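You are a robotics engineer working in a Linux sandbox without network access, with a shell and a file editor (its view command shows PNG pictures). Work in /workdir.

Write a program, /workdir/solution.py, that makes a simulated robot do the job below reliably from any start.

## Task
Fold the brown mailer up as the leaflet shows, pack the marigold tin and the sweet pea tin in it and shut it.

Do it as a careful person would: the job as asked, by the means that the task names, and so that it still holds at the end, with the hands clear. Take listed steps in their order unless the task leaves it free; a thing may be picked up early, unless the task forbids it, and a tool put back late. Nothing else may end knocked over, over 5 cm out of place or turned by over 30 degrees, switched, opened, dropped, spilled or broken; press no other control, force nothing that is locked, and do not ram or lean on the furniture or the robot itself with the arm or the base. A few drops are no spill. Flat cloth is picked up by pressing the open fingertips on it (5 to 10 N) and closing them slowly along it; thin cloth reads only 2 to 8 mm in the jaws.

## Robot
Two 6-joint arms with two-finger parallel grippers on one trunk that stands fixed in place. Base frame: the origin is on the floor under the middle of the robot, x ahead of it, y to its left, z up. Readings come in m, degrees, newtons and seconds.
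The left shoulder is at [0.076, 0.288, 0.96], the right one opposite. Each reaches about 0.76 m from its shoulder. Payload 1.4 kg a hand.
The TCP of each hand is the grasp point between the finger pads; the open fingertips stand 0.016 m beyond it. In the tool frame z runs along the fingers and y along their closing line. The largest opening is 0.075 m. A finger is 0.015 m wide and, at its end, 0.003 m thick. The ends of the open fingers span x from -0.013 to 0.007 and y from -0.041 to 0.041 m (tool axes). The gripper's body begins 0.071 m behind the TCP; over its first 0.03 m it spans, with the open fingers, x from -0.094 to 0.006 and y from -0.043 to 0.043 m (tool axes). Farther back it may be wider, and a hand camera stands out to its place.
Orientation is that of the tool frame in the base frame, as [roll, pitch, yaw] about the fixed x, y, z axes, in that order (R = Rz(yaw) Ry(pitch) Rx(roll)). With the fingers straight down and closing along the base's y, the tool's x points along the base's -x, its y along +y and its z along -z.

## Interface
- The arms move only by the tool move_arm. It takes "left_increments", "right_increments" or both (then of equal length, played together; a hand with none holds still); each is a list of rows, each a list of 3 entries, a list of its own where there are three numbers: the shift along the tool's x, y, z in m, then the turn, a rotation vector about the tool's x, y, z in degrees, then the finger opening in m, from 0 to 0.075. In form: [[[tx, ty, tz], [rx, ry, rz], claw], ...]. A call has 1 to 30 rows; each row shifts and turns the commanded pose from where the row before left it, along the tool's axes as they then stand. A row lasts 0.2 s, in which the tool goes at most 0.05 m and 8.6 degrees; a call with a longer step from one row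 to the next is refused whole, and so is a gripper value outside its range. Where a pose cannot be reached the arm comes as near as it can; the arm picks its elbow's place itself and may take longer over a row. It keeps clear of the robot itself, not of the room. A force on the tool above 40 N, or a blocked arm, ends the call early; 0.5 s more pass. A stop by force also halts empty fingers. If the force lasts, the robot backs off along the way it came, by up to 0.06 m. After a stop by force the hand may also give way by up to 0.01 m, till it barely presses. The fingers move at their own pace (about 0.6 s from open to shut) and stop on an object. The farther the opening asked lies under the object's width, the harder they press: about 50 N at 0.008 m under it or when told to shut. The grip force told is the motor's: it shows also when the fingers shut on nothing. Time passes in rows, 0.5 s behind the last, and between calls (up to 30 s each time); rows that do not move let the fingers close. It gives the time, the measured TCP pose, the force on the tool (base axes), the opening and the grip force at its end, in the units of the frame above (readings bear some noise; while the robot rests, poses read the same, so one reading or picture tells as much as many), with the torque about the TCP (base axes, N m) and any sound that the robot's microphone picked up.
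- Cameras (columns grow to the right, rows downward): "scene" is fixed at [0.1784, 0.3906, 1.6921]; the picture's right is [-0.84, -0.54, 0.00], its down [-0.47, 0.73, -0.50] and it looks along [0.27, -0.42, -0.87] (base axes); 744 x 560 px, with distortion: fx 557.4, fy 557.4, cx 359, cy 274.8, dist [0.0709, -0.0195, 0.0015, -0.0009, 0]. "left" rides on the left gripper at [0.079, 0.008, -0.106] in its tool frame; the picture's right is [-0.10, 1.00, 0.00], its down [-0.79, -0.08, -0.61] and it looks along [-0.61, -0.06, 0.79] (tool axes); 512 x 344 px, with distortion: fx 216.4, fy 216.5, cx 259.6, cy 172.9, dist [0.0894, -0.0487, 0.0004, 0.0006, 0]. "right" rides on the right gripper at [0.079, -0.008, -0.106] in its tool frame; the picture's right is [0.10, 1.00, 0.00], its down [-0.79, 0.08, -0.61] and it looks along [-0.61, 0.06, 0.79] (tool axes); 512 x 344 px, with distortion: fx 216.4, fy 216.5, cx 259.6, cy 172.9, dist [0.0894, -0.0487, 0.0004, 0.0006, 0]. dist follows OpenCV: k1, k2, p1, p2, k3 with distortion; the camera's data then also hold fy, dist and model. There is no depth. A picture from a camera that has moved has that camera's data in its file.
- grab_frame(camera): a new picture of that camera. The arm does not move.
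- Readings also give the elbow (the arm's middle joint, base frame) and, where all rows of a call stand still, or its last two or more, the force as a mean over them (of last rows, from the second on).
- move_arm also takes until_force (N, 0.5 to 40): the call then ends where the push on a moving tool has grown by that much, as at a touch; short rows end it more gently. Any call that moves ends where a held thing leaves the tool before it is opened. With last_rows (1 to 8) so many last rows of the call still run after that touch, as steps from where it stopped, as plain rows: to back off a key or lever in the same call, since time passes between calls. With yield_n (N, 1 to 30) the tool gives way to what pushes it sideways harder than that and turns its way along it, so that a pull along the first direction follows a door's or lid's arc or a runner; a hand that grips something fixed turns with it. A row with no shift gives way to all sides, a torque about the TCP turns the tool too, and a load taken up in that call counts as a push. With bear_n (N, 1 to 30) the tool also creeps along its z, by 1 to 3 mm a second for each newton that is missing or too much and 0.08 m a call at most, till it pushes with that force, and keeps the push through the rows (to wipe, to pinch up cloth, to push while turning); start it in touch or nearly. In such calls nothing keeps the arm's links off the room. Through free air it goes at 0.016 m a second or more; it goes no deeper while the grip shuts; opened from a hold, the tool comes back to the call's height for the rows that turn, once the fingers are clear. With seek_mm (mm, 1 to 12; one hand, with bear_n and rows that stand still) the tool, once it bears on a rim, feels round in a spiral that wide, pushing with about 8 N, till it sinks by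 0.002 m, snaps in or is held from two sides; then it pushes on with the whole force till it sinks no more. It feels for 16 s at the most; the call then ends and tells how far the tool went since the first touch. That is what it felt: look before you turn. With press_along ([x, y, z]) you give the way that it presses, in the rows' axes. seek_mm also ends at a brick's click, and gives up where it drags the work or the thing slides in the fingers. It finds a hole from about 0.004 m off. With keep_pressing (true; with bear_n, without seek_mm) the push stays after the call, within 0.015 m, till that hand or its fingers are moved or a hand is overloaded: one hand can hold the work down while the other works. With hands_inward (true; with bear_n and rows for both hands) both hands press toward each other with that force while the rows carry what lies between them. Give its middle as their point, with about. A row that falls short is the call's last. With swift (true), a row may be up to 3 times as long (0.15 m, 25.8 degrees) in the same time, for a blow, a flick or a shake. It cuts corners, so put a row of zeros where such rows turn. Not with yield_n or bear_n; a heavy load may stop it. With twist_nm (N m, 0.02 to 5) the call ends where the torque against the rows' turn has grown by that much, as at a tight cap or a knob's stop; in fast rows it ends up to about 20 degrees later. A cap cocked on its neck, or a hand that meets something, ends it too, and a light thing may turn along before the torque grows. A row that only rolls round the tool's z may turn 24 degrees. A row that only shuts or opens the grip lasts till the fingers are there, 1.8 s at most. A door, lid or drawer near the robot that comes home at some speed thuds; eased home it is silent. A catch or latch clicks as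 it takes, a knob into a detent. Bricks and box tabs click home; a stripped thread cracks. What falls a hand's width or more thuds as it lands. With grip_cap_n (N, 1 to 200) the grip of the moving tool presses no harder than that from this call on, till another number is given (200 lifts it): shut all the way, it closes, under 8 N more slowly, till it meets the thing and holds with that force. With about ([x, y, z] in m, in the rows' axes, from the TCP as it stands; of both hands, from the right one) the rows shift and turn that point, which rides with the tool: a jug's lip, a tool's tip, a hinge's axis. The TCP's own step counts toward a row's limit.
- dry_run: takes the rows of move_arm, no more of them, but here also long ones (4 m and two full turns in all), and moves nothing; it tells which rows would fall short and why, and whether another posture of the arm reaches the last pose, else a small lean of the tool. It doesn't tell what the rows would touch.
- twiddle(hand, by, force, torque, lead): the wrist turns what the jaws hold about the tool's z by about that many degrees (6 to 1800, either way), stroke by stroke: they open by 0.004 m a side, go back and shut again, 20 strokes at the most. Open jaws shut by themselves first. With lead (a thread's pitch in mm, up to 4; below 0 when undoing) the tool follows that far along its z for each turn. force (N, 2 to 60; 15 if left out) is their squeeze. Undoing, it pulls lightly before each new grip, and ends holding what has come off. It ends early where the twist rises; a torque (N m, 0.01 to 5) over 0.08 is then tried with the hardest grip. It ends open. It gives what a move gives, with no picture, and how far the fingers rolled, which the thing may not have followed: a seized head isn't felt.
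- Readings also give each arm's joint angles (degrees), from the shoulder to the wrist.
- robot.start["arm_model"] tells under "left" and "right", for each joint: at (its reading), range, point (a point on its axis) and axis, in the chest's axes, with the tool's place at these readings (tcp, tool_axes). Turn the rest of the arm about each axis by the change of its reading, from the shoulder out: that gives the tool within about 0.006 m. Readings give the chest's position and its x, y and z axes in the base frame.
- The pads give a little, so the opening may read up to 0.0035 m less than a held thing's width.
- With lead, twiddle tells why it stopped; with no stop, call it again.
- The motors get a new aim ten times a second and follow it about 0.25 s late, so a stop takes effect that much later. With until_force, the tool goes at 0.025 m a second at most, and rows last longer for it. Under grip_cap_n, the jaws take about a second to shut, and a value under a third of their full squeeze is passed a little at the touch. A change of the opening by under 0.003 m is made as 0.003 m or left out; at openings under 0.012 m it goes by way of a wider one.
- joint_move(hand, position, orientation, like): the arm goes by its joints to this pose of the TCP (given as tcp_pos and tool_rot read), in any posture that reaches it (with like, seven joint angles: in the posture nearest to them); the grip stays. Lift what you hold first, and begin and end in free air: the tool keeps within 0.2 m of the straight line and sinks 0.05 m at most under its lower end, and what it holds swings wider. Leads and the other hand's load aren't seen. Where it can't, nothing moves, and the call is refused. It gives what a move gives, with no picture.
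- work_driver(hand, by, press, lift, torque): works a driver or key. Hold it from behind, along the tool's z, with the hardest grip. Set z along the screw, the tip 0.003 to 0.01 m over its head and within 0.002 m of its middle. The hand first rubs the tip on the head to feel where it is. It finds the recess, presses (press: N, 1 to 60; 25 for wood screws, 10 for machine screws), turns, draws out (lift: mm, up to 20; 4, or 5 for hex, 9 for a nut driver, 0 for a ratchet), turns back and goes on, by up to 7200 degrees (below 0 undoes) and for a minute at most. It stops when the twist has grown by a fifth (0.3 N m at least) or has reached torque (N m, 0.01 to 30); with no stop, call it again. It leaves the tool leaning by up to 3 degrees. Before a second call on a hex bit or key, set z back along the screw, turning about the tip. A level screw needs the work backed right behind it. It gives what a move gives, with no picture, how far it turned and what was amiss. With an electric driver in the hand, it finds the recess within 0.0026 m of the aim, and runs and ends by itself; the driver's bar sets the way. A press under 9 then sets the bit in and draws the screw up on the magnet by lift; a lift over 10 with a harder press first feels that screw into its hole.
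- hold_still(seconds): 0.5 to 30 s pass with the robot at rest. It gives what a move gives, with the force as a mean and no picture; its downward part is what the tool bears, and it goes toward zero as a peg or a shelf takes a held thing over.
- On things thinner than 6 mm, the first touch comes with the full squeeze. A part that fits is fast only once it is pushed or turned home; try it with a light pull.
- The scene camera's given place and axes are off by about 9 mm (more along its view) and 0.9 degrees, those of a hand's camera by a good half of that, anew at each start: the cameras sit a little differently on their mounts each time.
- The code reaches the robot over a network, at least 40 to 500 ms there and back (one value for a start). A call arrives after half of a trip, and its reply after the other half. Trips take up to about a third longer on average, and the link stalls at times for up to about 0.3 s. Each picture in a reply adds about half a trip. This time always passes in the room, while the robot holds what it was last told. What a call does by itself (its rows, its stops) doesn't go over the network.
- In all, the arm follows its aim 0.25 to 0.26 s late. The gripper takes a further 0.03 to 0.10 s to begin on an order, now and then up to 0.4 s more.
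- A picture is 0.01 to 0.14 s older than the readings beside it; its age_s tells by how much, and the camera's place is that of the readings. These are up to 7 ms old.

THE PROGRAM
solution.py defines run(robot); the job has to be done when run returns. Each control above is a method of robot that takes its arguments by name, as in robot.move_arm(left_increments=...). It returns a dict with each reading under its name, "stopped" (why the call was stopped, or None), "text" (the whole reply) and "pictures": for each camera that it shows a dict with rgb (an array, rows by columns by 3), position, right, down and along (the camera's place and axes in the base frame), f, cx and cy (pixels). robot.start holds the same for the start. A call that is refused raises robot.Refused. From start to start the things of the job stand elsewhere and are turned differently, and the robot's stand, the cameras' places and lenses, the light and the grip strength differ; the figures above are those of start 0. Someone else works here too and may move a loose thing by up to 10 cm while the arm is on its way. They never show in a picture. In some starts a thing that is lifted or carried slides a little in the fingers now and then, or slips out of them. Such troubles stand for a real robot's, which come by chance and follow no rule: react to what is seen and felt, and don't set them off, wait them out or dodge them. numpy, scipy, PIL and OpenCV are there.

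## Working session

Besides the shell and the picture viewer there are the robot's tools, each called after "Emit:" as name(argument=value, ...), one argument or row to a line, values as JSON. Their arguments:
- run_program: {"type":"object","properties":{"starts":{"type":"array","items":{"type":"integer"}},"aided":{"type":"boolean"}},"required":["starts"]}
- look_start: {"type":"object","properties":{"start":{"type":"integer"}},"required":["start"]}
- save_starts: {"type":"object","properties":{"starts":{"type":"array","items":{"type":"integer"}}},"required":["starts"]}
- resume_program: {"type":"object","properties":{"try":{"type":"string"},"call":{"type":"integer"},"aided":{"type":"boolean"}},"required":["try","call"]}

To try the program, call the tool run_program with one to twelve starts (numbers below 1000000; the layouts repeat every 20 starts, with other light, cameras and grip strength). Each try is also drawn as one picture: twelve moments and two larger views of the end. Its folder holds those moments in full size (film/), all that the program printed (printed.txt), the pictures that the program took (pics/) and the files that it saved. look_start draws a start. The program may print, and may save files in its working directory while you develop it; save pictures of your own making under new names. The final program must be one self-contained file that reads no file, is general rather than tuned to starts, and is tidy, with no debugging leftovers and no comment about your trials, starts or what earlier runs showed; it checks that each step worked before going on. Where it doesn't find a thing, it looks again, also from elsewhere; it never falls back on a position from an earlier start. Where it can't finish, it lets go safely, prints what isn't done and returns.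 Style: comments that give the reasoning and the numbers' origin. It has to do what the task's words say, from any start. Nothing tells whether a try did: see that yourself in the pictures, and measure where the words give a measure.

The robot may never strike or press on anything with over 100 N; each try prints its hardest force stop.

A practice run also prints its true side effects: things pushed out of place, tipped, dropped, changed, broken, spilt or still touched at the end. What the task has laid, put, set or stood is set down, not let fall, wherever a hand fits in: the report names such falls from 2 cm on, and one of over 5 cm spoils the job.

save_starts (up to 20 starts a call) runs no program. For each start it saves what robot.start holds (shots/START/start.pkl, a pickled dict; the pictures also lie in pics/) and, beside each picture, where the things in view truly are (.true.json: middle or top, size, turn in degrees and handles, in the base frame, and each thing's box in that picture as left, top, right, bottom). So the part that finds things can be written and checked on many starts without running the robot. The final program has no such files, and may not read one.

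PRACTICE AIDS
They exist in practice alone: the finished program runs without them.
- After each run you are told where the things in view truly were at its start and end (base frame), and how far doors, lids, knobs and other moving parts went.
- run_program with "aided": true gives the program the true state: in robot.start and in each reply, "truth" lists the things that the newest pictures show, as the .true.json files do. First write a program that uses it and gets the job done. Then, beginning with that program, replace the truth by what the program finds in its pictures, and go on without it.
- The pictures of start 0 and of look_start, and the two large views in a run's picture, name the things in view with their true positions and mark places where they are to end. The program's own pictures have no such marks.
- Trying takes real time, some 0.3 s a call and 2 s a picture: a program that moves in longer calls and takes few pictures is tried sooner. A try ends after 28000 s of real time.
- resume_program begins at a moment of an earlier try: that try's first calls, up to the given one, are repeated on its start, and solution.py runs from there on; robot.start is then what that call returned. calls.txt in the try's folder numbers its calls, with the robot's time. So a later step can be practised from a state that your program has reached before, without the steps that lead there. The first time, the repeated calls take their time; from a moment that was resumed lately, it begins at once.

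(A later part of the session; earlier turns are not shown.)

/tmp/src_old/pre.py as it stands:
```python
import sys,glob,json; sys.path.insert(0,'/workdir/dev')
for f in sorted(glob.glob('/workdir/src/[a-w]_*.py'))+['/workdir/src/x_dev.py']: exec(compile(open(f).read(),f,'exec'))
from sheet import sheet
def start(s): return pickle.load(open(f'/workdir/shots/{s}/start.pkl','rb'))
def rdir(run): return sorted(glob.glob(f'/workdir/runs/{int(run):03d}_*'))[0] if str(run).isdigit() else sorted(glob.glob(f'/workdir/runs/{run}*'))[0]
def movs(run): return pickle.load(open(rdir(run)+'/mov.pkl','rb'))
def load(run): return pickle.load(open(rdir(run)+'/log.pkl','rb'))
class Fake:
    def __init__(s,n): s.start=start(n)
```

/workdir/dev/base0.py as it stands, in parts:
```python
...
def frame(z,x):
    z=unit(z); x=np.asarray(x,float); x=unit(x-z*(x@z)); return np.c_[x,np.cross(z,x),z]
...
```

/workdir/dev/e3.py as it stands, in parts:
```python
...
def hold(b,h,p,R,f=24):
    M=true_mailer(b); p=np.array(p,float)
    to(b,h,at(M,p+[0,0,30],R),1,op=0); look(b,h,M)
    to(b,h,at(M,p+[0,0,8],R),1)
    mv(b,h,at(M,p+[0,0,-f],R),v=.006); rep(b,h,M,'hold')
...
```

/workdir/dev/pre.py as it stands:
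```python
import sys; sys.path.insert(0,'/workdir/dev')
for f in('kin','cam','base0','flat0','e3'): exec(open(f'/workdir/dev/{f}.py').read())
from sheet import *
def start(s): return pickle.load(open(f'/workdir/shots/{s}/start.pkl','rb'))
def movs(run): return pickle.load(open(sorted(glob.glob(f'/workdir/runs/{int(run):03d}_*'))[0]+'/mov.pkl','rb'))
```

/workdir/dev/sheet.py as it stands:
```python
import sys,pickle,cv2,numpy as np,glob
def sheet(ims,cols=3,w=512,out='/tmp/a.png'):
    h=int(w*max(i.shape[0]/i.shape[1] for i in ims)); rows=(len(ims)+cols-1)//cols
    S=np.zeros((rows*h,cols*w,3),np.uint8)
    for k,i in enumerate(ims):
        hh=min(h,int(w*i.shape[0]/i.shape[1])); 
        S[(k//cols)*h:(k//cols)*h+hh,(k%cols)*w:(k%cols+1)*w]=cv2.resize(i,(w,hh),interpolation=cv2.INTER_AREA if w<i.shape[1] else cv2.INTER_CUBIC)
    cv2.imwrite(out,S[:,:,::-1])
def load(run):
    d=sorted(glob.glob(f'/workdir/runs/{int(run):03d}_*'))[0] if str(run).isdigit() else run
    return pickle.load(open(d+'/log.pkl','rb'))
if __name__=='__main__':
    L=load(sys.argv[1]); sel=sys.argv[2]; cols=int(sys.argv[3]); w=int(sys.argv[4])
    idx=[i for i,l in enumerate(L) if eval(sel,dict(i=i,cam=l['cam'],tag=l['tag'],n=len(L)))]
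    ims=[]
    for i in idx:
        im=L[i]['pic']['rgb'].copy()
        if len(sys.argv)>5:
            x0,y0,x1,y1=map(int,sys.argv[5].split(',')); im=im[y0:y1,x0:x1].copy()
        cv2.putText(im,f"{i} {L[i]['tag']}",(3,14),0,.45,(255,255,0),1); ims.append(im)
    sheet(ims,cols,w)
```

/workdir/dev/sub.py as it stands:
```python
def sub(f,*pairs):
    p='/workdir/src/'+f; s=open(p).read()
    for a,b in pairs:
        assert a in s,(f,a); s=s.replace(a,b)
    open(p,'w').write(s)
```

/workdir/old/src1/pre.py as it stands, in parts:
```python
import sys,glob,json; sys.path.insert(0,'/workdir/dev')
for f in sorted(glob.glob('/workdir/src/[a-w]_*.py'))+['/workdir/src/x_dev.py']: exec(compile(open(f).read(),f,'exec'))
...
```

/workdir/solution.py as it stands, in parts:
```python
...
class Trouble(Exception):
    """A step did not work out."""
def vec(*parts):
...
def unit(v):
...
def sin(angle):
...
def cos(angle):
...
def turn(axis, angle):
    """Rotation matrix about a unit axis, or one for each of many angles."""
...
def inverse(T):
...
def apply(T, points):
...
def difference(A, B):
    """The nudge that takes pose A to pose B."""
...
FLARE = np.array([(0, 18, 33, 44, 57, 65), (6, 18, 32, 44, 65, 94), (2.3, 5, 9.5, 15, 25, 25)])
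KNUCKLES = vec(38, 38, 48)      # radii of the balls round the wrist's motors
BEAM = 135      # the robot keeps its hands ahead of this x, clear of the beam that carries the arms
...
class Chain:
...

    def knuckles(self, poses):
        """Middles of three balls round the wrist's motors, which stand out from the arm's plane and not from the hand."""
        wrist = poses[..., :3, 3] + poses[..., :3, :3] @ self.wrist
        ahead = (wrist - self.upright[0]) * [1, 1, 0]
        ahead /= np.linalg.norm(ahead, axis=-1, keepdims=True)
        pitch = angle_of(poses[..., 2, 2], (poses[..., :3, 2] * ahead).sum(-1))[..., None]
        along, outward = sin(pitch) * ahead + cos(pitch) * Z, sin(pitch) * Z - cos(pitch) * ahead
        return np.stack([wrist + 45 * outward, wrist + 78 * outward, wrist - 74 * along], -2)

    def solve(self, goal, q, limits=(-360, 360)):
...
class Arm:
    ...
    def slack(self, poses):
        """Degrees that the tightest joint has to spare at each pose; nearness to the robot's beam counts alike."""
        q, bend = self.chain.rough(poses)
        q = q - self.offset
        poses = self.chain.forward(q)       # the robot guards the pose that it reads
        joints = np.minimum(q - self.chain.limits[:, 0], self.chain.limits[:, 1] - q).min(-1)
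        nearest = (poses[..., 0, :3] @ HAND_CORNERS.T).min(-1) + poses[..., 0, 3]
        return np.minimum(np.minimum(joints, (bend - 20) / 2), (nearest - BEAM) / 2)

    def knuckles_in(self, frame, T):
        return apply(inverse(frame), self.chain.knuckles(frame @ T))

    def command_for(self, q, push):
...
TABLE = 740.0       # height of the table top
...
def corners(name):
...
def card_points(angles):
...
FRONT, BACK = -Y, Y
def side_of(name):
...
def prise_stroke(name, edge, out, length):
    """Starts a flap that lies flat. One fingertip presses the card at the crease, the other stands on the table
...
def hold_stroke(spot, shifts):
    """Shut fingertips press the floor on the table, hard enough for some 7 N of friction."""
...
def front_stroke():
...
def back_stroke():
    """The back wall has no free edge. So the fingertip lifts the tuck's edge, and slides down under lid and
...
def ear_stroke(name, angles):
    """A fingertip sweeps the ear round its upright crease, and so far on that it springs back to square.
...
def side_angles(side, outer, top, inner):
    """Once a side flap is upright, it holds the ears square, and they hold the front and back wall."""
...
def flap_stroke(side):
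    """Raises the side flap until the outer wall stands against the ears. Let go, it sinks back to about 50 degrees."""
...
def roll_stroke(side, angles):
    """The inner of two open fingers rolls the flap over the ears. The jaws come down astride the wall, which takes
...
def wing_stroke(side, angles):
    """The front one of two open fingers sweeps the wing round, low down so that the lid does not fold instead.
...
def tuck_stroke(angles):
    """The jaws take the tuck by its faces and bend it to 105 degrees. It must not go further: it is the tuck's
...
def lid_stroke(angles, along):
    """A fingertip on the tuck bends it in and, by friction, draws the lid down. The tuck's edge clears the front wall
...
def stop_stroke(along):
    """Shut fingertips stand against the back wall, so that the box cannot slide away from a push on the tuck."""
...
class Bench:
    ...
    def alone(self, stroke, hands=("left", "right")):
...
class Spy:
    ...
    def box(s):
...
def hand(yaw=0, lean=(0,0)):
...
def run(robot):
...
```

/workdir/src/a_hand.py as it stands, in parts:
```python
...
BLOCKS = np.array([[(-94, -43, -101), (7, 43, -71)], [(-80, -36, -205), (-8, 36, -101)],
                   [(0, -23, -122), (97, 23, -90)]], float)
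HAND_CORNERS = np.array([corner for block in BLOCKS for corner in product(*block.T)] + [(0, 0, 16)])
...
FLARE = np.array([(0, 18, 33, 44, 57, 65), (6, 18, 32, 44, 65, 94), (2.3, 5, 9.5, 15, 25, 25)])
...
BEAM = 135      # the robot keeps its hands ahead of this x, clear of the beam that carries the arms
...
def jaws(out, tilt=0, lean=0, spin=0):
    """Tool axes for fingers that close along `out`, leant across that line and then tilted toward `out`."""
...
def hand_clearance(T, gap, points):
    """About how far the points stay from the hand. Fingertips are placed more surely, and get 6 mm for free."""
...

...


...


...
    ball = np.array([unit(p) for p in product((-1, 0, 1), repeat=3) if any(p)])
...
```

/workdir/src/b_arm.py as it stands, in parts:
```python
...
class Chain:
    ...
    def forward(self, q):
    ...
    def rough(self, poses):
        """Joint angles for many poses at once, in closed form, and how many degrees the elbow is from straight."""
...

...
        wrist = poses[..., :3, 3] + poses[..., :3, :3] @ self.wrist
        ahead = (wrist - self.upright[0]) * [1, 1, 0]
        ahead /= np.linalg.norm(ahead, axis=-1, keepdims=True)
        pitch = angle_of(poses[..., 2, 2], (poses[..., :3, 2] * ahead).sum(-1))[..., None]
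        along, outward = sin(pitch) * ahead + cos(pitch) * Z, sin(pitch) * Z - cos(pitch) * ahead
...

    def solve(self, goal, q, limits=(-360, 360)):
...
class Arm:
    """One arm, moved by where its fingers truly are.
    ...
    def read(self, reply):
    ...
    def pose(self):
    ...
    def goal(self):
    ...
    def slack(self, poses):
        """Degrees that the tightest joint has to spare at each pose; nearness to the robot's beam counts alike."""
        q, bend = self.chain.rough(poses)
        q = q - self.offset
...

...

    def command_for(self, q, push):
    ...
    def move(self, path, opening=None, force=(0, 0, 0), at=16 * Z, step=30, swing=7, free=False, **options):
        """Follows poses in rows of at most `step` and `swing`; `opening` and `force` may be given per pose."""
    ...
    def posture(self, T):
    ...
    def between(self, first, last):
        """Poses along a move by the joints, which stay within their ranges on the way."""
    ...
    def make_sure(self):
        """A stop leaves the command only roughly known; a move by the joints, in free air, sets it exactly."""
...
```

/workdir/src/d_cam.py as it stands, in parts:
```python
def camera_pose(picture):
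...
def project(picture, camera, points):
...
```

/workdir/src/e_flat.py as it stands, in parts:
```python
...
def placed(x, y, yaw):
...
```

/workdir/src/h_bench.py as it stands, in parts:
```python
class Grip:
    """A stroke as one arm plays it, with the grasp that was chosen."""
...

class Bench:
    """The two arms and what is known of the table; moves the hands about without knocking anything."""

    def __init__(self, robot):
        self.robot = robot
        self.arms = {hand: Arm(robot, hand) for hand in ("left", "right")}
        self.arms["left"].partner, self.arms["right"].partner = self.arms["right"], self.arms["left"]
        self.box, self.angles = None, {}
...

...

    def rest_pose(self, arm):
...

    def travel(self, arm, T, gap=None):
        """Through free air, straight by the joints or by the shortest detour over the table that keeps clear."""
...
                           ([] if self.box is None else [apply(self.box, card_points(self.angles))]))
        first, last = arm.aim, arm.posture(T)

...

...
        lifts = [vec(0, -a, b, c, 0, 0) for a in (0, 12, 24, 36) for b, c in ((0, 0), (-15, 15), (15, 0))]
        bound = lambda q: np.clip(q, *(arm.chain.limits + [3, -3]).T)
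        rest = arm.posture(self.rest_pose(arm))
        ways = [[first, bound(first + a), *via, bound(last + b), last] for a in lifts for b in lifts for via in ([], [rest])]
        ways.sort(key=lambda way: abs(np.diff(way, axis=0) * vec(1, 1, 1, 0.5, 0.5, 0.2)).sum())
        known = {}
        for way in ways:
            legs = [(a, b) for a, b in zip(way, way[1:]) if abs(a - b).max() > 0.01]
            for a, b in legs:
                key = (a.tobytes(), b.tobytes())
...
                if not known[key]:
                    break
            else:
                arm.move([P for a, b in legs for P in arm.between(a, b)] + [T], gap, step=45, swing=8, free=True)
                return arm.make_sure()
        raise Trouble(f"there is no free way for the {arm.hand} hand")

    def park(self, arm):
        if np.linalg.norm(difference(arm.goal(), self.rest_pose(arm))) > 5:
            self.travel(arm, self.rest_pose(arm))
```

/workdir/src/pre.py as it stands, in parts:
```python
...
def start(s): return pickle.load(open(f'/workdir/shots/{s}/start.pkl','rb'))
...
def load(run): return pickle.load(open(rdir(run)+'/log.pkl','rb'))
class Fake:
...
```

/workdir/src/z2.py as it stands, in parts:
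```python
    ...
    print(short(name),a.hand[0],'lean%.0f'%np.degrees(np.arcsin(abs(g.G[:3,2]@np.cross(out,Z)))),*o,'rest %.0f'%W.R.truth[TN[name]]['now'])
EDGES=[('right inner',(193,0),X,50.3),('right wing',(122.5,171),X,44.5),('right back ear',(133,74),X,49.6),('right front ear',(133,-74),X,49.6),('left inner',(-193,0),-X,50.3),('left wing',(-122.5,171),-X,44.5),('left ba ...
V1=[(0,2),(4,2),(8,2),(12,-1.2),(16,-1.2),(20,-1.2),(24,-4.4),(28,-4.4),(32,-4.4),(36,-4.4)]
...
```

```bash
cd /workdir; cp -r src /tmp/src_old; cat > src/f_plan.py <<'E'
class Thing:
    """Something that stands on the table, as an upright block with rounded corners."""

    def __init__(self, place, half, radius, height):
        self.place, self.half, self.radius, self.height = place, half, radius, height

    def beside(self, points):
        local = (points[..., :2] - self.place[:2, 3]) @ self.place[:2, :2]
        return np.linalg.norm(np.maximum(abs(local) - self.half, 0), axis=-1) - self.radius

    def distance(self, points):
        return np.maximum(self.beside(points), points[..., 2] - TABLE - self.height)


def room_among(things, poses, points):
    """For each pose, how far the points that ride on it stay from all things, up to 40 mm."""
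    room, middle = np.full(len(poses), 40.0), (points.min(0) + points.max(0)) / 2
    for thing in things:
        size = np.linalg.norm(points - middle, axis=1).max()
        near = thing.distance(poses[:, :3, :3] @ middle + poses[:, :3, 3]) < size + 40
        placed_points = points @ poses[near, :3, :3].transpose(0, 2, 1) + poses[near, None, :3, 3]
        room[near] = np.minimum(room[near], thing.distance(placed_points).min(1))
    return room


def arm_room(things, arm, poses, gap):
    """The same for a hand with its wrist and forearm."""
    balls = arm.chain.balls(poses)
    return np.min([room_among(things, poses, hand_points(gap, 3))] +
                  [(thing.distance(balls) - BALLS).min(1) for thing in things], 0)


class Key:
    """A moment of a stroke, in the box's frame: the middle between the fingertips and how the hand is swung
    about it, the opening, the force to exert, the fold angles by then, and whether the tips touch anything."""

    def __init__(self, point, swing=np.eye(3), gap=0, force=(0, 0, 0), angles=None, touching=True):
        self.frame, self.gap, self.force = pose(point, swing), gap, vec(*force)
        self.angles, self.touching = angles or {}, touching

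    def in_the_way(self, points, T):
        """The points that the hand, at pose T, is not meant to touch: not those at its tips or between its jaws."""
        if not self.touching:
            return points
        x, y, z = ((points - T[:3, 3]) @ T[:3, :3]).T
        at_tips = x ** 2 + (abs(y) - self.gap / 2) ** 2 + (z - 16) ** 2 < 17 ** 2
        return points[~(at_tips | (0 < self.gap < 15) & (abs(y) < 11) & (z > -60))]


def grasp(R, shift=(0, 0, 0)):
    """The tool's pose in a key's frame, set so that the lowest corner of the 10 x 5 mm tips is on its level."""
    return pose(shift + (5 * abs(R[2, 0]) + 2.3 * abs(R[2, 1])) * Z - 16 * R[:, 2], R)


def leanings(out, leans, cost=0.15, shifts=((0, 0, 0),)):
    """Grasps that close along `out`, each with its cost: the less it leans, the better."""
    return [(grasp(jaws(out, 0, lean, spin), shift), cost * abs(lean) + 0.03 * np.linalg.norm(shift))
            for lean in leans for spin in (0, 180) for shift in shifts]


def pointings(tilts, shifts=((0, 0, 0),), cost=0.1):
    """Grasps for shut fingers that only press, and so may come from any side."""
    return [(grasp(jaws(turn(Z, way) @ X, tilt, 0, spin), shift), cost * tilt + 0.03 * np.linalg.norm(shift))
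            for tilt in tilts for way in range(0, 360, 15 if tilt else 45) for spin in range(0, 360 if tilt else 45, 45)
            for shift in shifts]


def thinned(points, pitch=5):
    return points[np.unique(np.round(points / pitch) @ vec(1, 1e3, 1e6), return_index=True)[1]]


NO_GO = -99.0


def merit_of(slack, room):
    """Up to 12 degrees of slack in the joints and 12 mm of room count; under 1 and 3 it is not tried."""
    return np.where((slack >= 1) & (room >= 3), np.minimum(slack, 12) + np.minimum(room, 12) - 12, NO_GO)


class Stroke:
    """What a hand does in one go: named runs of keys, and the grasps that might do for them."""

    def __init__(self, grasps, **runs):
        self.grasps, self.costs = np.array([G for G, _ in grasps]), np.array([cost for _, cost in grasps])
        self.runs = runs
        self.keys = [key for run in runs.values() for key in run]
        self.checked = self.keys[:1] + [key for run in runs.values() for key in run[(len(run) - 1) % 3::3]]

    def among(self, angles):
        """Notes where the card stands at each key, given the folds that the stroke leaves alone."""
        self.cards = [card_points({**angles, **key.angles}) for key in self.checked]
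        self.raised = [points[points[:, 2] > 4] for points in self.cards]      # what lies flat counts as table
        return self

    def reach(self, arm, boxes, bench, usable, keys):
        """The slack and the room among other things, for each place of the box and each usable grasp."""
        slack, room = np.full((2, len(boxes), len(self.grasps)), NO_GO)
        place, which = np.nonzero(np.broadcast_to(usable, slack.shape))
        least, roll = np.full(len(place), 99.0), None
        for key in keys:
            poses = boxes[place] @ key.frame @ self.grasps[which]
            now, before, roll = arm.slack(poses), roll, arm.chain.rough(poses)[0][:, 5]
            if before is not None:
                now[abs(roll - before) > 150] = NO_GO       # the roll would jump from one end of its range to the other
            if key.touching and key.frame[2, 3] < 4:
                now[poses[:, 0, 3] < bench.edge + 15 + key.gap / 2] = NO_GO     # there is no table under the tips
            least = np.minimum(least, now)
            place, which, roll, least = (part[least >= 1] for part in (place, which, roll, least))
        slack[place, which], room[place, which] = least, 40
        for key in self.checked:
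            around = arm_room(bench.things.values(), arm, boxes[place] @ key.frame @ self.grasps[which], key.gap)
            room[place, which] = np.minimum(room[place, which], around - 6)     # their places are less sure
            place, which = (part[around >= 9] for part in (place, which))
        return slack, room

    def room(self, G, arm=None, box=None, busy=()):
        """How far a grasp keeps from card and table, and from `busy`: what the other hand's work sweeps."""
        least = 12
        for key, points in zip(self.checked, self.raised):
            T = key.frame @ G
            points = key.in_the_way(np.vstack([points, *(busy if key.touching else ())]), T)
            least = min(least, hand_clearance(T, key.gap, points), apply(T, HAND_CORNERS[:-1])[:, 2].min())
            if arm:
                least = min(least, wrist_clearance(arm.balls_in(box, T), points, 0))
            if least < 3:
                break
        return least

    def chart(self, arms, boxes, bench):
        """For each arm, the merit of the best grasp at each of many places of the box."""
        card = np.array([self.room(G) for G in self.grasps])
        found = [self.reach(arm, boxes, bench, card >= 3, self.checked) for arm in arms]
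        return [(merit_of(slack, np.minimum(room, card)) - self.costs).max(1) for slack, room in found]

    def choose(self, arm, box, bench, busy=()):
        """The best grasp at one place, with its merit."""
        (slack,), (room,) = self.reach(arm, box[None], bench, True, self.keys)
        bound, best = merit_of(slack, room) - self.costs, (NO_GO, None)
        for k in np.argsort(-bound):
            if bound[k] <= best[0] + 0.5:
                break
            merit = merit_of(slack[k], min(room[k], self.room(self.grasps[k], arm, box, busy))) - self.costs[k]
            if merit > best[0]:
                best = merit, self.grasps[k]
        return best

    def swept(self, arm, box, G):
        """All that the arm and the card pass through."""
        return thinned(np.vstack(self.raised + [arm_points(key.frame @ G, key.gap, arm.balls_in(box, key.frame @ G))
                                                for key in self.checked]))


class Step:
    """A part of the job that is done with the box in one place: one hand's strokes, while the other may hold."""

    def __init__(self, angles, strokes, hold=None):
        self.strokes, self.hold = strokes, hold and hold.among(angles)
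        for stroke in strokes:
            stroke.among(angles)
            angles = {**angles, **stroke.keys[-1].angles}
        self.card = thinned(np.vstack([points for stroke in strokes for points in stroke.cards]), 25)

    def chart(self, boxes, bench):
        """A quick rating of many places. The holding hand is only asked to be able to reach the floor."""
        arms, merits = list(bench.arms.values()), np.full(len(boxes), NO_GO)
        free = bench.has_room(boxes, self.card)
        ratings = np.min([stroke.chart(arms, boxes[free], bench) for stroke in self.strokes], 0)
        for arm, rating in zip(arms, ratings) if self.hold else ():
            far = np.linalg.norm(boxes[free, :2, 3] - arm.partner.chain.points[0, :2], axis=1)
            rating -= np.interp(far, (480, 620, 680), (0, 6, 99))
        merits[free] = ratings.max(0)
        return merits

    def plan(self, box, bench):
        """(merit, grips for the strokes, grip for the holding hand) at one place, or None."""
        plans = []
        for arm in bench.arms.values() if bench.has_room(box[None], self.card, 6)[0] else ():
            merits, grasps = zip(*(stroke.choose(arm, box, bench) for stroke in self.strokes))
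            merit, holder = min(merits), None
            if merit > NO_GO and self.hold:
                busy = [stroke.swept(arm, box, G) for stroke, G in zip(self.strokes, grasps)]
                held, G = self.hold.choose(arm.partner, box, bench, busy)
                merit = min(merit, held + 6) if held > NO_GO else NO_GO
                holder = held > NO_GO and Grip(bench, arm.partner, self.hold, G)
            if merit > NO_GO:
                plans.append((merit, [Grip(bench, arm, stroke, G) for stroke, G in zip(self.strokes, grasps)], holder))
        return max(plans, key=lambda plan: plan[0], default=None)


E
python3 - <<'E'
exec(open('/workdir/dev/sub.py').read())
s=open('/workdir/src/a_hand.py').read()
s=s[:s.index("def wrist_clearance")]+'''def wrist_clearance(balls, points, table):
    """How far the points and the table stay from wrist and forearm."""
    nearest = np.linalg.norm(points[:, None] - balls, axis=2).min(0, initial=200)
    return (np.minimum(nearest, balls[:, 2] - table) - BALLS).min()


def hand_points(gap, count=5):
    """Points all over the hand, `count` along each edge of its blocks."""
    points = [p for low, high in BLOCKS for p in product(*(np.linspace(a, b, count) for a, b in zip(low, high)))]
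    return np.array(points + [(x, side * (gap / 2 + thick), 16 - back) for side in (-1, 1) for back, wide, thick in FLARE.T
                              for x in np.linspace(7, -wide, 2 + int(wide * count / 75))])


def arm_points(T, gap, balls):
    ball = np.array([unit(p) for p in product((-1, 0, 1), repeat=3) if any(p)])
    return np.vstack([apply(T, hand_points(gap))] + [middle + radius * ball for middle, radius in zip(balls, BALLS)])


'''
s=s.replace("KNUCKLES = vec(38, 38, 48)      # radii of the balls round the wrist's motors","BALLS = vec(38, 38, 48, 40, 40, 40, 50)     # radii of balls round the wrist's motors, the forearm and the elbow")
open('/workdir/src/a_hand.py','w').write(s)
sub('b_arm.py',('''    def knuckles(self, poses):
        """Middles of three balls round the wrist's motors, which stand out from the arm's plane and not from the hand."""
''','''    def balls(self, poses):
        """Middles of the balls round wrist and forearm. The wrist's motors stand out in the arm's plane, not the hand's."""
'''),("""        return np.stack([wrist + 45 * outward, wrist + 78 * outward, wrist - 74 * along], -2)
""","""        foot, shoulder, top = self.upright[:3]
        lift = self.rough(poses)[0][..., 1:2]
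        elbow = vec(*foot[:2], shoulder[2]) + (shoulder - foot)[0] * ahead + (top - shoulder)[2] * (sin(lift) * ahead + cos(lift) * Z)
        forearm = np.linspace(wrist - 74 * along, elbow, 5)
        return np.stack([wrist + 45 * outward, wrist + 78 * outward, *forearm], -2)
"""),("""        poses = self.chain.forward(q)       # the robot guards the pose that it reads
        joints = np.minimum(q - self.chain.limits[:, 0], self.chain.limits[:, 1] - q).min(-1)
        nearest = (poses[..., 0, :3] @ HAND_CORNERS.T).min(-1) + poses[..., 0, 3]
        return np.minimum(np.minimum(joints, (bend - 20) / 2), (nearest - BEAM) / 2)

    def knuckles_in(self, frame, T):
        return apply(inverse(frame), self.chain.knuckles(frame @ T))
""","""        slack = np.minimum(np.minimum(q - self.chain.limits[:, 0], self.chain.limits[:, 1] - q).min(1), (bend - 20) / 2)
        rearmost = lambda poses: (poses[:, 0, :3] @ HAND_CORNERS.T).min(1) + poses[:, 0, 3]
        near = (slack > -10) & (rearmost(poses) < BEAM + 60)
        slack[near] = np.minimum(slack[near], (rearmost(self.chain.forward(q[near])) - BEAM) / 2)   # it guards the read pose
        return slack

    def balls_in(self, frame, T):
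        return apply(inverse(frame), self.chain.balls(frame @ T))
"""))
s=open('/workdir/src/h_bench.py').read()
s=s[:s.index("class Bench")]+'''class Bench:
    """The two arms and what is known of the table; moves the hands about without knocking anything."""

    def __init__(self, robot):
        self.robot = robot
        self.arms = {hand: Arm(robot, hand) for hand in ("left", "right")}
        self.arms["left"].partner, self.arms["right"].partner = self.arms["right"], self.arms["left"]
        self.box, self.angles = None, {}
        self.things, self.edge = {}, 0      # whatever else stands on the table, and the x of its near edge

    def has_room(self, boxes, card, margin=15):
        """Whether the card keeps clear of other things and of the robot, and its floor stays on the table."""
        nearest = lambda points: (boxes[:, 0, :3] @ points.T).min(1, initial=1e3) + boxes[:, 0, 3]
        return ((room_among(self.things.values(), boxes, card) > margin) & (nearest(corners("floor")) > self.edge + margin) &
                (nearest(card[card[:, 2] > 100]) > BEAM + margin) & (nearest(card.mean(0)[None]) > self.edge + 40))

    def rest_pose(self, arm):
        side = -arm.chain.sense
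        return pose(vec(300, 530 * side, TABLE + 215), turn(Z, 20 * side) @ jaws(Y))

    def travel(self, arm, T, gap=None):
        """Through free air, straight by the joints or by the shortest detour over the table that keeps clear."""
        other, gap = arm.partner, arm.opening if gap is None else gap
        points = np.vstack([arm_points(other.pose(), other.gap, other.chain.balls(other.pose()))] +
                           ([] if self.box is None else [apply(self.box, card_points(self.angles))]))
        first, last = arm.aim, arm.posture(T)

        def room(poses):
            return min(arm_room(self.things.values(), arm, poses, gap).min(),
                       *(min(hand_clearance(T, gap, points), apply(T, HAND_CORNERS)[:, 2].min() - TABLE,
                             wrist_clearance(balls, points, TABLE)) for T, balls in zip(poses, arm.chain.balls(poses))))

        need = min(20, room(np.array([arm.goal(), T])) - 3)
        clear = lambda poses: arm.slack(poses).min() > -3 and room(poses) > need
        lifts = [vec(0, -a, b, c, 0, 0) for a in (0, 12, 24, 36) for b, c in ((0, 0), (-15, 15), (15, 0))]
        bound = lambda q: np.clip(q, *(arm.chain.limits + [3, -3]).T)
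        rest = arm.posture(self.rest_pose(arm))
        ways = [[first, bound(first + a), *via, bound(last + b), last] for a in lifts for b in lifts for via in ([], [rest])]
        ways.sort(key=lambda way: abs(np.diff(way, axis=0) * vec(1, 1, 1, 0.5, 0.5, 0.2)).sum())
        known = {}
        for way in ways:
            legs = [(a, b) for a, b in zip(way, way[1:]) if abs(a - b).max() > 0.01]
            for a, b in legs:
                key = (a.tobytes(), b.tobytes())
                known[key] = known[key] if key in known else clear(np.array(arm.between(a, b)))
                if not known[key]:
                    break
            else:
                arm.move([P for a, b in legs for P in arm.between(a, b)] + [T], gap, step=45, swing=8, free=True)
                return arm.make_sure()
        raise Trouble(f"there is no free way for the {arm.hand} hand")

    def park(self, arm):
        if np.linalg.norm(difference(arm.goal(), self.rest_pose(arm))) > 5:
            self.travel(arm, self.rest_pose(arm))


'''
open('/workdir/src/h_bench.py','w').write(s)
E
cat > src/i_steps.py <<'E'
def floor_hold(spots):
    return hold_stroke(vec(0, 0, 0), [(u, v, 0) for u, v in spots])


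def prise_step(name, angles):
    edge, out, length = PRISED[name]
    return Step(angles, [prise_stroke(name, vec(*edge, 0), out, length)])


def wall_step(name, angles):
    far = 1 if name == "front" else -1
    return Step(angles, [front_stroke() if name == "front" else back_stroke()],
                floor_hold(product((-40, 0, 40), (25 * far, 40 * far))))


def side_step(side, angles):
    strokes = [ear_stroke(f"{side} {wall} ear", angles) for wall in ("back", "front")]
    strokes += [flap_stroke(side), roll_stroke(side, side_angles(side, 50, 14, 14))]
    return Step(angles, strokes, floor_hold((-side_of(side) * u, v) for u in (20, 45, 65) for v in (-15, 15)))


def wing_step(side, angles):
    return Step(angles, [wing_stroke(side, angles)], floor_hold((-side_of(side) * u, v) for u in (0, 25, 50) for v in (-25, 0)))


def tuck_step(angles):
    return Step(angles, [tuck_stroke(angles)], floor_hold(product((-50, 0, 50), (-25, 0, 25))))


def lid_step(along, angles):
    return Step(angles, [lid_stroke(angles, along)], stop_stroke(along))


PRISED = {"left inner": ((-193, 0), -X, 50.3), "right inner": ((193, 0), X, 50.3),
          "front": ((25, -105.4), FRONT, 51.9), "tuck": ((0, 257), BACK, 47.2)}
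E
grep -n "prise(" runs/047*/solution.py | tail -5; grep -n "hold_stroke(" runs/049*/solution.py | tail -3
```

```text
964:def prise(B,name,*args):
1011:        prise(B,'right inner',(193,0),X,50.3); prise(B,'left inner',(-193,0),-X,50.3)
1013:        prise(B,'front',(25,-105.4),FRONT,51.9); prise(B,'tuck',(0,257),BACK,47.2); rest(B,'set')
1008:def floor_hold(side): return hold_stroke(vec(-side_of(side)*45,0,0),[(u,v,0) for u in(-25,0,25) for v in(-15,0,15)])
1025:        (g,),h=B.together([back_stroke()],'left',hold_stroke(vec(0,-32,0),[(u,v,0) for u in(-30,0,30) for v in(-6,0,10)]))
1028:        (g,),h=B.together([front_stroke()],'right',hold_stroke(vec(0,5,0),[(u,v,0) for u in(-30,0,30) for v in(-5,0,5)]))
```

```bash
cd /workdir; python3 - <<'E'
exec(open('/workdir/dev/sub.py').read())
sub('i_steps.py',("""    far = 1 if name == "front" else -1
    return Step(angles, [front_stroke() if name == "front" else back_stroke()],
                floor_hold(product((-40, 0, 40), (25 * far, 40 * far))))
""","""    stroke, clear = (front_stroke(), (5, 18)) if name == "front" else (back_stroke(), (-24, -36))
    return Step(angles, [stroke], floor_hold(product((-35, 0, 35), clear)))
"""))
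E
cat > src/zpre3.txt <<'E'
exec(open('/workdir/src/pre.py').read())
import time
def nominal():
    A={}; S={}
    for n in PRISED: S['prise '+n]=prise_step(n,A)
    A={n:12 for n in PRISED}
    S['back']=wall_step('back',A); A={**A,'back':93,'lid':-7,'tuck':7,'left back ear':-38,'right back ear':-38}
    S['front']=wall_step('front',A); A={**A,'front':93,'left front ear':-38,'right front ear':-38}
    for s in('right','left'): S['side '+s]=side_step(s,A); A={**A,**side_angles(s,90,90,90)}
    for s in('left','right'): S['wing '+s]=wing_step(s,A); A={**A,s+' wing':96}
    S['tuck']=tuck_step(A); A={**A,'tuck':58,'lid':-10}
    for u in(-50,50): S['lid %d'%u]=lid_step(u,A)
    return S
XS,YS,WS=np.arange(250,560,25),np.arange(0,430,30),np.arange(-180,180,15)
GRID=np.array(list(product(XS,YS,WS)),float); BOXES=np.array([placed(*p) for p in GRID])
def show(ms,name='/tmp/a.png'):
    rows=[]
    for n,m in ms.items():
        m=m.reshape(len(XS),len(YS),len(WS)); t=[]
        for k in range(len(WS)):
            a=m[::-1,::-1,k]; im=cv2.applyColorMap(np.clip((a+6)*14,0,255).astype(np.uint8),cv2.COLORMAP_VIRIDIS); im[a<-30]=0
            t.append(np.pad(cv2.resize(im,None,fx=4,fy=4,interpolation=0),((1,1),(1,1),(0,0)),constant_values=120))
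        lab=np.zeros((t[0].shape[0],130,3),np.uint8); cv2.putText(lab,n,(2,30),0,.45,(255,255,255),1); rows.append(np.hstack([lab]+t))
    top=np.zeros((16,rows[0].shape[1],3),np.uint8)
    for k,w in enumerate(WS): cv2.putText(top,str(w),(140+k*t[0].shape[1],12),0,.4,(255,255,255),1)
    cv2.imwrite(name,np.vstack([top]+rows))
E
cat > /tmp/e.py <<'E'
exec(open('/workdir/src/zpre3.txt').read())
B=Bench(Fake(17)); B.edge=70; t=time.time(); S=nominal(); print(time.time()-t); ms={}
for n,s in S.items(): t=time.time(); ms[n]=s.chart(BOXES,B); k=ms[n].argmax(); t1=time.time(); p=s.plan(BOXES[k],B); print(n,'%.1f %.1f'%(t1-t,time.time()-t1),GRID[k],'%.1f'%ms[n][k],(ms[n]>0).sum(),p and (round(p[0],1),p[1][0].arm.hand))
show(ms)
E
python3 /tmp/e.py
```

```text
4.308520793914795
prise left inner 0.9 0.0 [ 250.    0. -165.] 12.0 3493 (np.float64(12.0), 'left')
prise right inner 0.8 0.0 [250.   0. -75.] 12.0 3493 (np.float64(12.0), 'right')
prise front 1.0 0.0 [250.   0.   0.] 12.0 3986 (np.float64(12.0), 'left')
prise tuck 0.7 0.0 [ 250.    0. -165.] 12.0 2878 (np.float64(12.0), 'right')
back 0.1 13.4 [275.   0. -15.] 3.6 414 (np.float64(3.6), 'left')
front 0.4 1.4 [275.   0.   0.] 10.5 1320 (np.float64(10.5), 'right')
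side right 2.3 4.9 [300.   0. -75.] 1.4 66 (np.float64(-3.7), 'right')
side left 2.6 9.2 [ 300.    0. -105.] 1.4 38 (np.float64(-2.9), 'left')
wing left 0.2 1.1 [ 250.    0. -105.] 12.0 992 (np.float64(12.0), 'left')
wing right 0.2 2.0 [250.   0. -75.] 12.0 1076 (np.float64(1.3), 'right')
tuck 1.2 4.5 [350.   0.  30.] 10.5 1184 None
lid -50 0.5 0.2 [ 250.   30. -165.] 12.0 1628 (np.float64(10.6), 'left')
lid 50 0.5 0.2 [ 325.   30. -180.] 12.0 1517 (np.float64(12.0), 'left')
```

View /tmp/a.png

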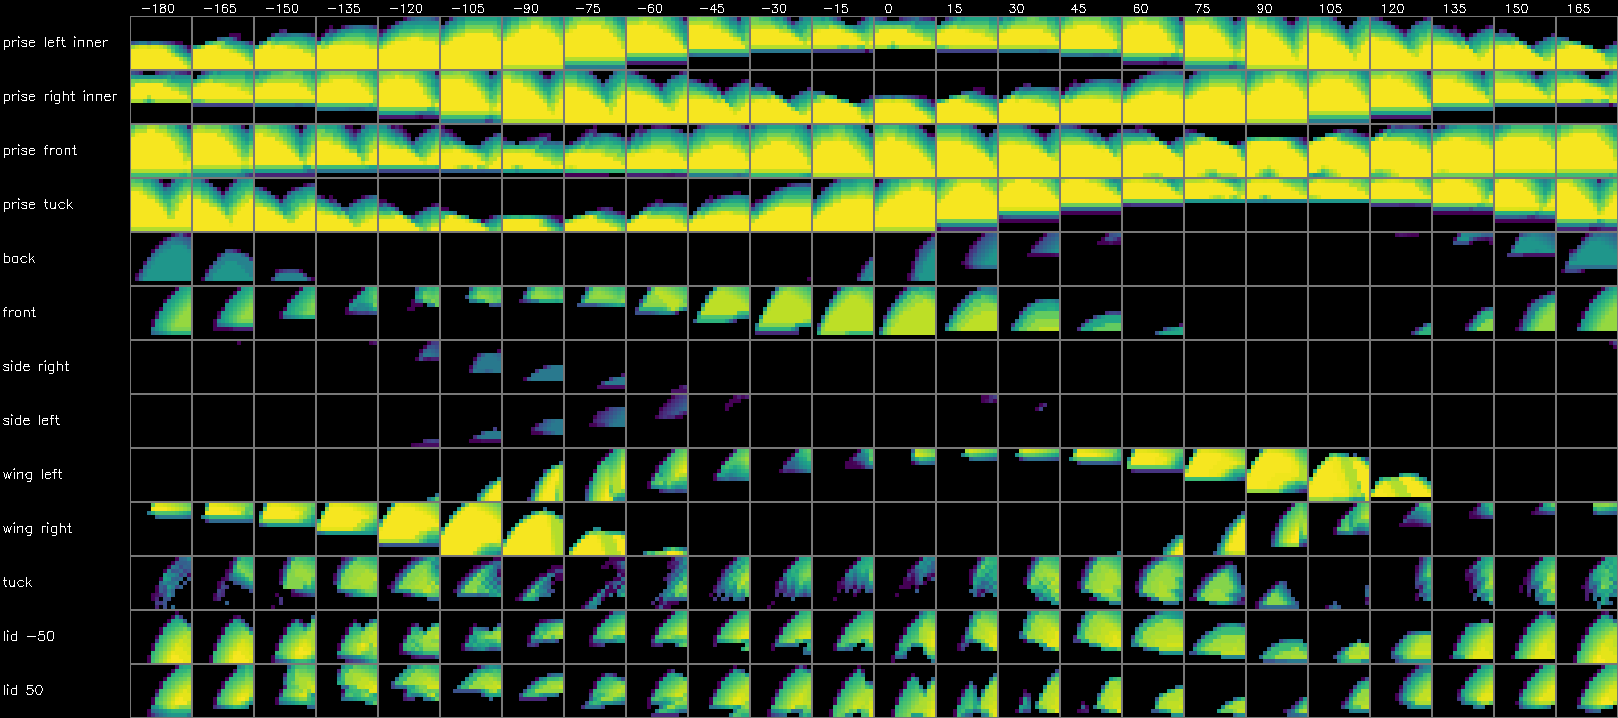

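```bash
cd /workdir; cat > /tmp/e.py <<'E'
exec(open('/workdir/src/zpre3.txt').read())
B=Bench(Fake(17)); B.edge=70; S=nominal(); ms={}
for n in('side right','back','tuck'):
  for k,st in enumerate(S[n].strokes):
    for a,m in zip('LR',st.chart(list(B.arms.values()),BOXES,B)): ms['%s %d %s'%(n,k,a)]=m
    card=np.array([st.room(G) for G in st.grasps]); print(n,k,len(card),(card>=3).sum(),card.max())
show(ms)
E
python3 /tmp/e.py; python3 -c "
import pickle;m=pickle.load(open('/workdir/shots/17/start.pkl','rb'))['arm_model'];print(m['left']['range'],m['right']['range'])"
```

```text
side right 0 10 4 10.192216064539167
side right 1 200 35 12.0
side right 2 170 20 11.550156364118575
side right 3 170 6 3.8122519956387886
back 0 14 4 3.8931431141691237
tuck 0 78 60 12.0
[[-148.0, 173.0], [-88.0, 118.0], [0.0, 0.0], [2.0, 175.0], [-88.0, 88.0], [2.0, 178.0], [-118.0, 118.0]] [[-148.0, 173.0], [-88.0, 118.0], [0.0, 0.0], [2.0, 175.0], [-88.0, 88.0], [2.0, 178.0], [-118.0, 118.0]]
```

View /tmp/a.png

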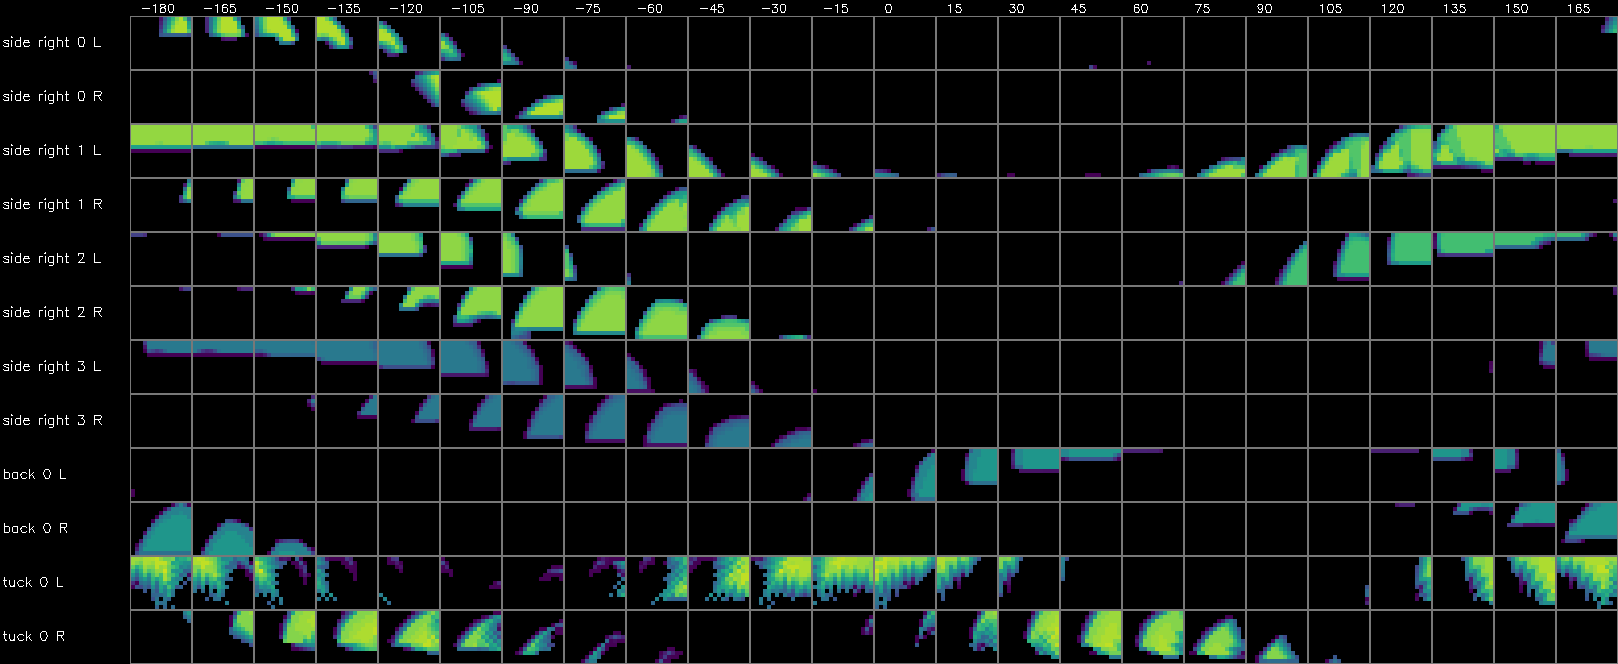

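```bash
cd /workdir; python3 - <<'E'
exec(open('/workdir/src/pre.py').read())
ims=[]
for s in (1,2,8,9,16,19):
    for c in('left','right'): ims.append(start(s)['pictures'][c]['rgb'])
sheet(ims,4,480)
E
```

```text
(no output)
```

View /tmp/a.png

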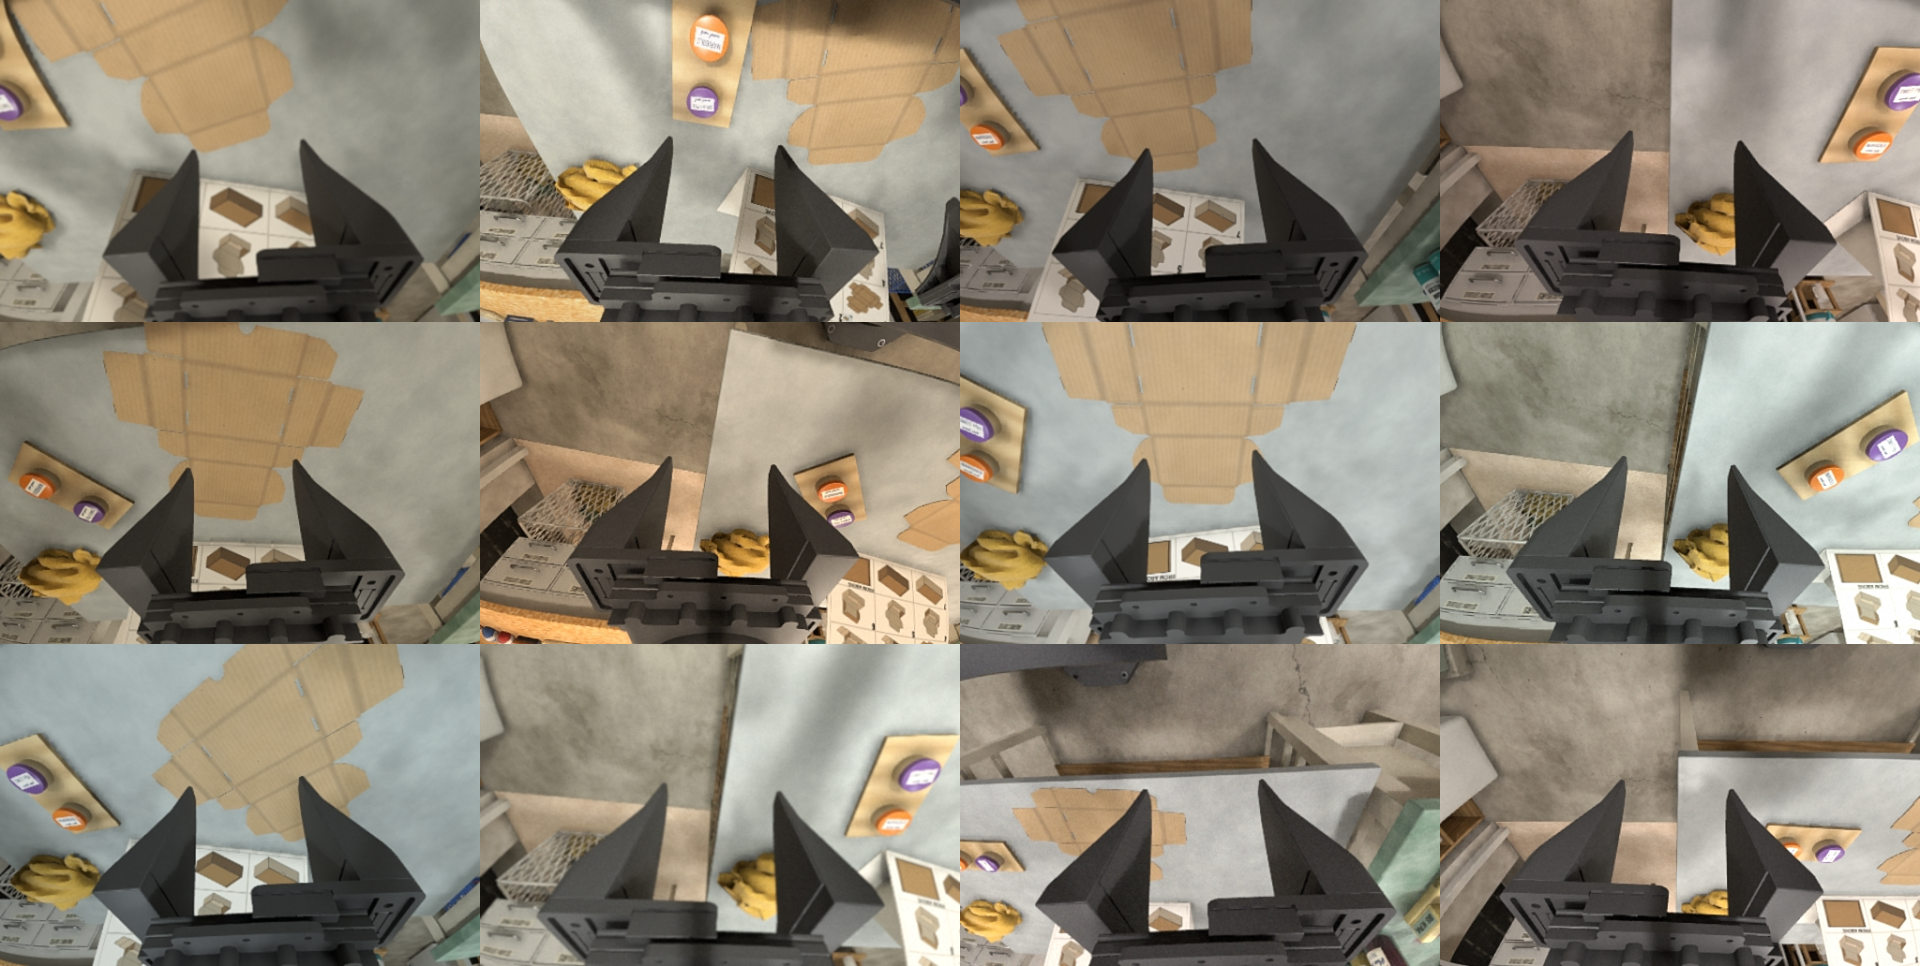

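```bash
cd /workdir; cat >> src/pre.py <<'E'
def truths(s):
    T={}
    for f in glob.glob(f'/workdir/shots/{s}/pics/*.true.json'):
        t=json.load(open(f))
        for x in (t if isinstance(t,list) else t.get('things',t)): T[x['name']]=x
    return T
def true_box(T): m=T['brown mailer']; return placed(m['centre'][0]*1e3,m['centre'][1]*1e3,m['yaw'])
E
cat > /tmp/e.py <<'E'
exec(open('/workdir/src/pre.py').read())
ims=[]
for s in range(20):
    T=truths(s); M=true_box(T); o=[]
    for c in('scene','left'):
        p=start(s)['pictures'][c]; C=camera_pose(p); rgb=cv2.GaussianBlur(p['rgb'].astype(np.float32),(0,0),1)+8
        def col(P):
            px=np.round(project(p,C,P)).astype(int); ok=(px>=0).all(1)&(px[:,0]<rgb.shape[1])&(px[:,1]<rgb.shape[0]); v=rgb[px[ok,1],px[ok,0]]; return v[v.mean(1)>85] if len(v) else v
        f=lambda v:np.c_[np.log(v[:,0]/v[:,2]),np.log(v[:,0]/v[:,1]),v.mean(1)]
        card=f(col(apply(M,card_points({})*.8))); tab=f(col(np.array([(M[0,3]+x,M[1,3]+y,740) for x in range(-60,200,10) for y in range(260,380,10)])))
        if len(tab): o.append('%s tab %.2f %.2f %3.0f card+ %.2f %.2f x%.2f'%(c[0],*np.median(tab,0),*(np.median(card,0)-np.median(tab,0))[:2],np.median(card[:,2])/np.median(tab[:,2])))
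    print(s,*o)
    for n in('marigold tin','sweet pea tin'):
      for c in('right',):
        if s in(1,2,8,9,16,18):
            p=start(s)['pictures'][c]; x,y=project(p,camera_pose(p),np.array(T[n]['centre'])*1e3).astype(int); im=np.pad(p['rgb'],((60,60),(60,60),(0,0)))[y+15:y+105,x+15:x+105]
            if im.shape==(90,90,3): ims.append(im)
sheet(ims,6,270)
E
python3 /tmp/e.py
```

```text
0 s tab -0.10 -0.07 179 card+ 0.41 0.18 x0.87 l tab -0.10 -0.07 179 card+ 0.40 0.18 x0.92
1 s tab 0.05 -0.02 156 card+ 0.40 0.18 x1.12 l tab 0.08 0.00 142 card+ 0.41 0.18 x1.14
2 s tab -0.02 -0.04 186 card+ 0.43 0.18 x0.89 l tab 0.04 0.00 143 card+ 0.43 0.18 x0.94
3 s tab -0.10 -0.09 170 card+ 0.41 0.17 x0.87 l tab -0.07 -0.07 179 card+ 0.40 0.17 x0.87
4 s tab 0.05 -0.01 148 card+ 0.41 0.17 x0.93 l tab 0.04 -0.01 171 card+ 0.40 0.17 x0.93
5 s tab -0.13 -0.06 154 card+ 0.43 0.18 x0.98 l tab -0.11 -0.05 173 card+ 0.40 0.18 x1.02
6 s tab -0.00 -0.01 159 card+ 0.40 0.17 x1.02 l tab -0.09 -0.06 181 card+ 0.40 0.17 x0.97
7 s tab 0.06 0.01 160 card+ 0.43 0.18 x0.93 l tab -0.00 -0.02 180 card+ 0.43 0.18 x0.92
8 s tab 0.13 0.03 155 card+ 0.43 0.18 x0.89 l tab 0.12 0.02 163 card+ 0.43 0.17 x0.86
9 s tab 0.01 -0.01 222 card+ 0.38 0.17 x0.86 l tab -0.02 -0.04 198 card+ 0.40 0.17 x0.88
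10 s tab -0.04 -0.00 185 card+ 0.40 0.17 x0.90 l tab -0.12 -0.07 159 card+ 0.41 0.18 x0.92
11 s tab 0.06 0.03 157 card+ 0.43 0.18 x0.91 l tab 0.09 0.03 157 card+ 0.43 0.18 x0.95
12 s tab 0.03 0.00 188 card+ 0.42 0.18 x0.81 l tab 0.04 0.00 203 card+ 0.40 0.17 x0.85
13 s tab 0.06 0.00 178 card+ 0.42 0.17 x0.83 l tab 0.05 -0.01 173 card+ 0.42 0.17 x0.84
14 s tab 0.03 0.00 173 card+ 0.41 0.17 x0.94 l tab -0.01 -0.03 199 card+ 0.40 0.17 x0.97
15 s tab -0.07 -0.07 159 card+ 0.42 0.17 x0.87 l tab -0.04 -0.06 185 card+ 0.41 0.17 x0.85
16 s tab -0.01 -0.03 204 card+ 0.40 0.18 x0.95 l tab -0.06 -0.07 176 card+ 0.40 0.18 x0.92
17 s tab 0.02 -0.02 201 card+ 0.40 0.17 x0.89 l tab -0.00 -0.04 199 card+ 0.41 0.17 x0.86
18 s tab -0.05 -0.04 225 card+ 0.40 0.17 x0.88 l tab -0.04 -0.03 175 card+ 0.41 0.18 x0.88
19 s tab 0.07 0.03 156 card+ 0.44 0.19 x0.84 l tab 0.03 0.01 198 card+ 0.42 0.17 x0.80
```

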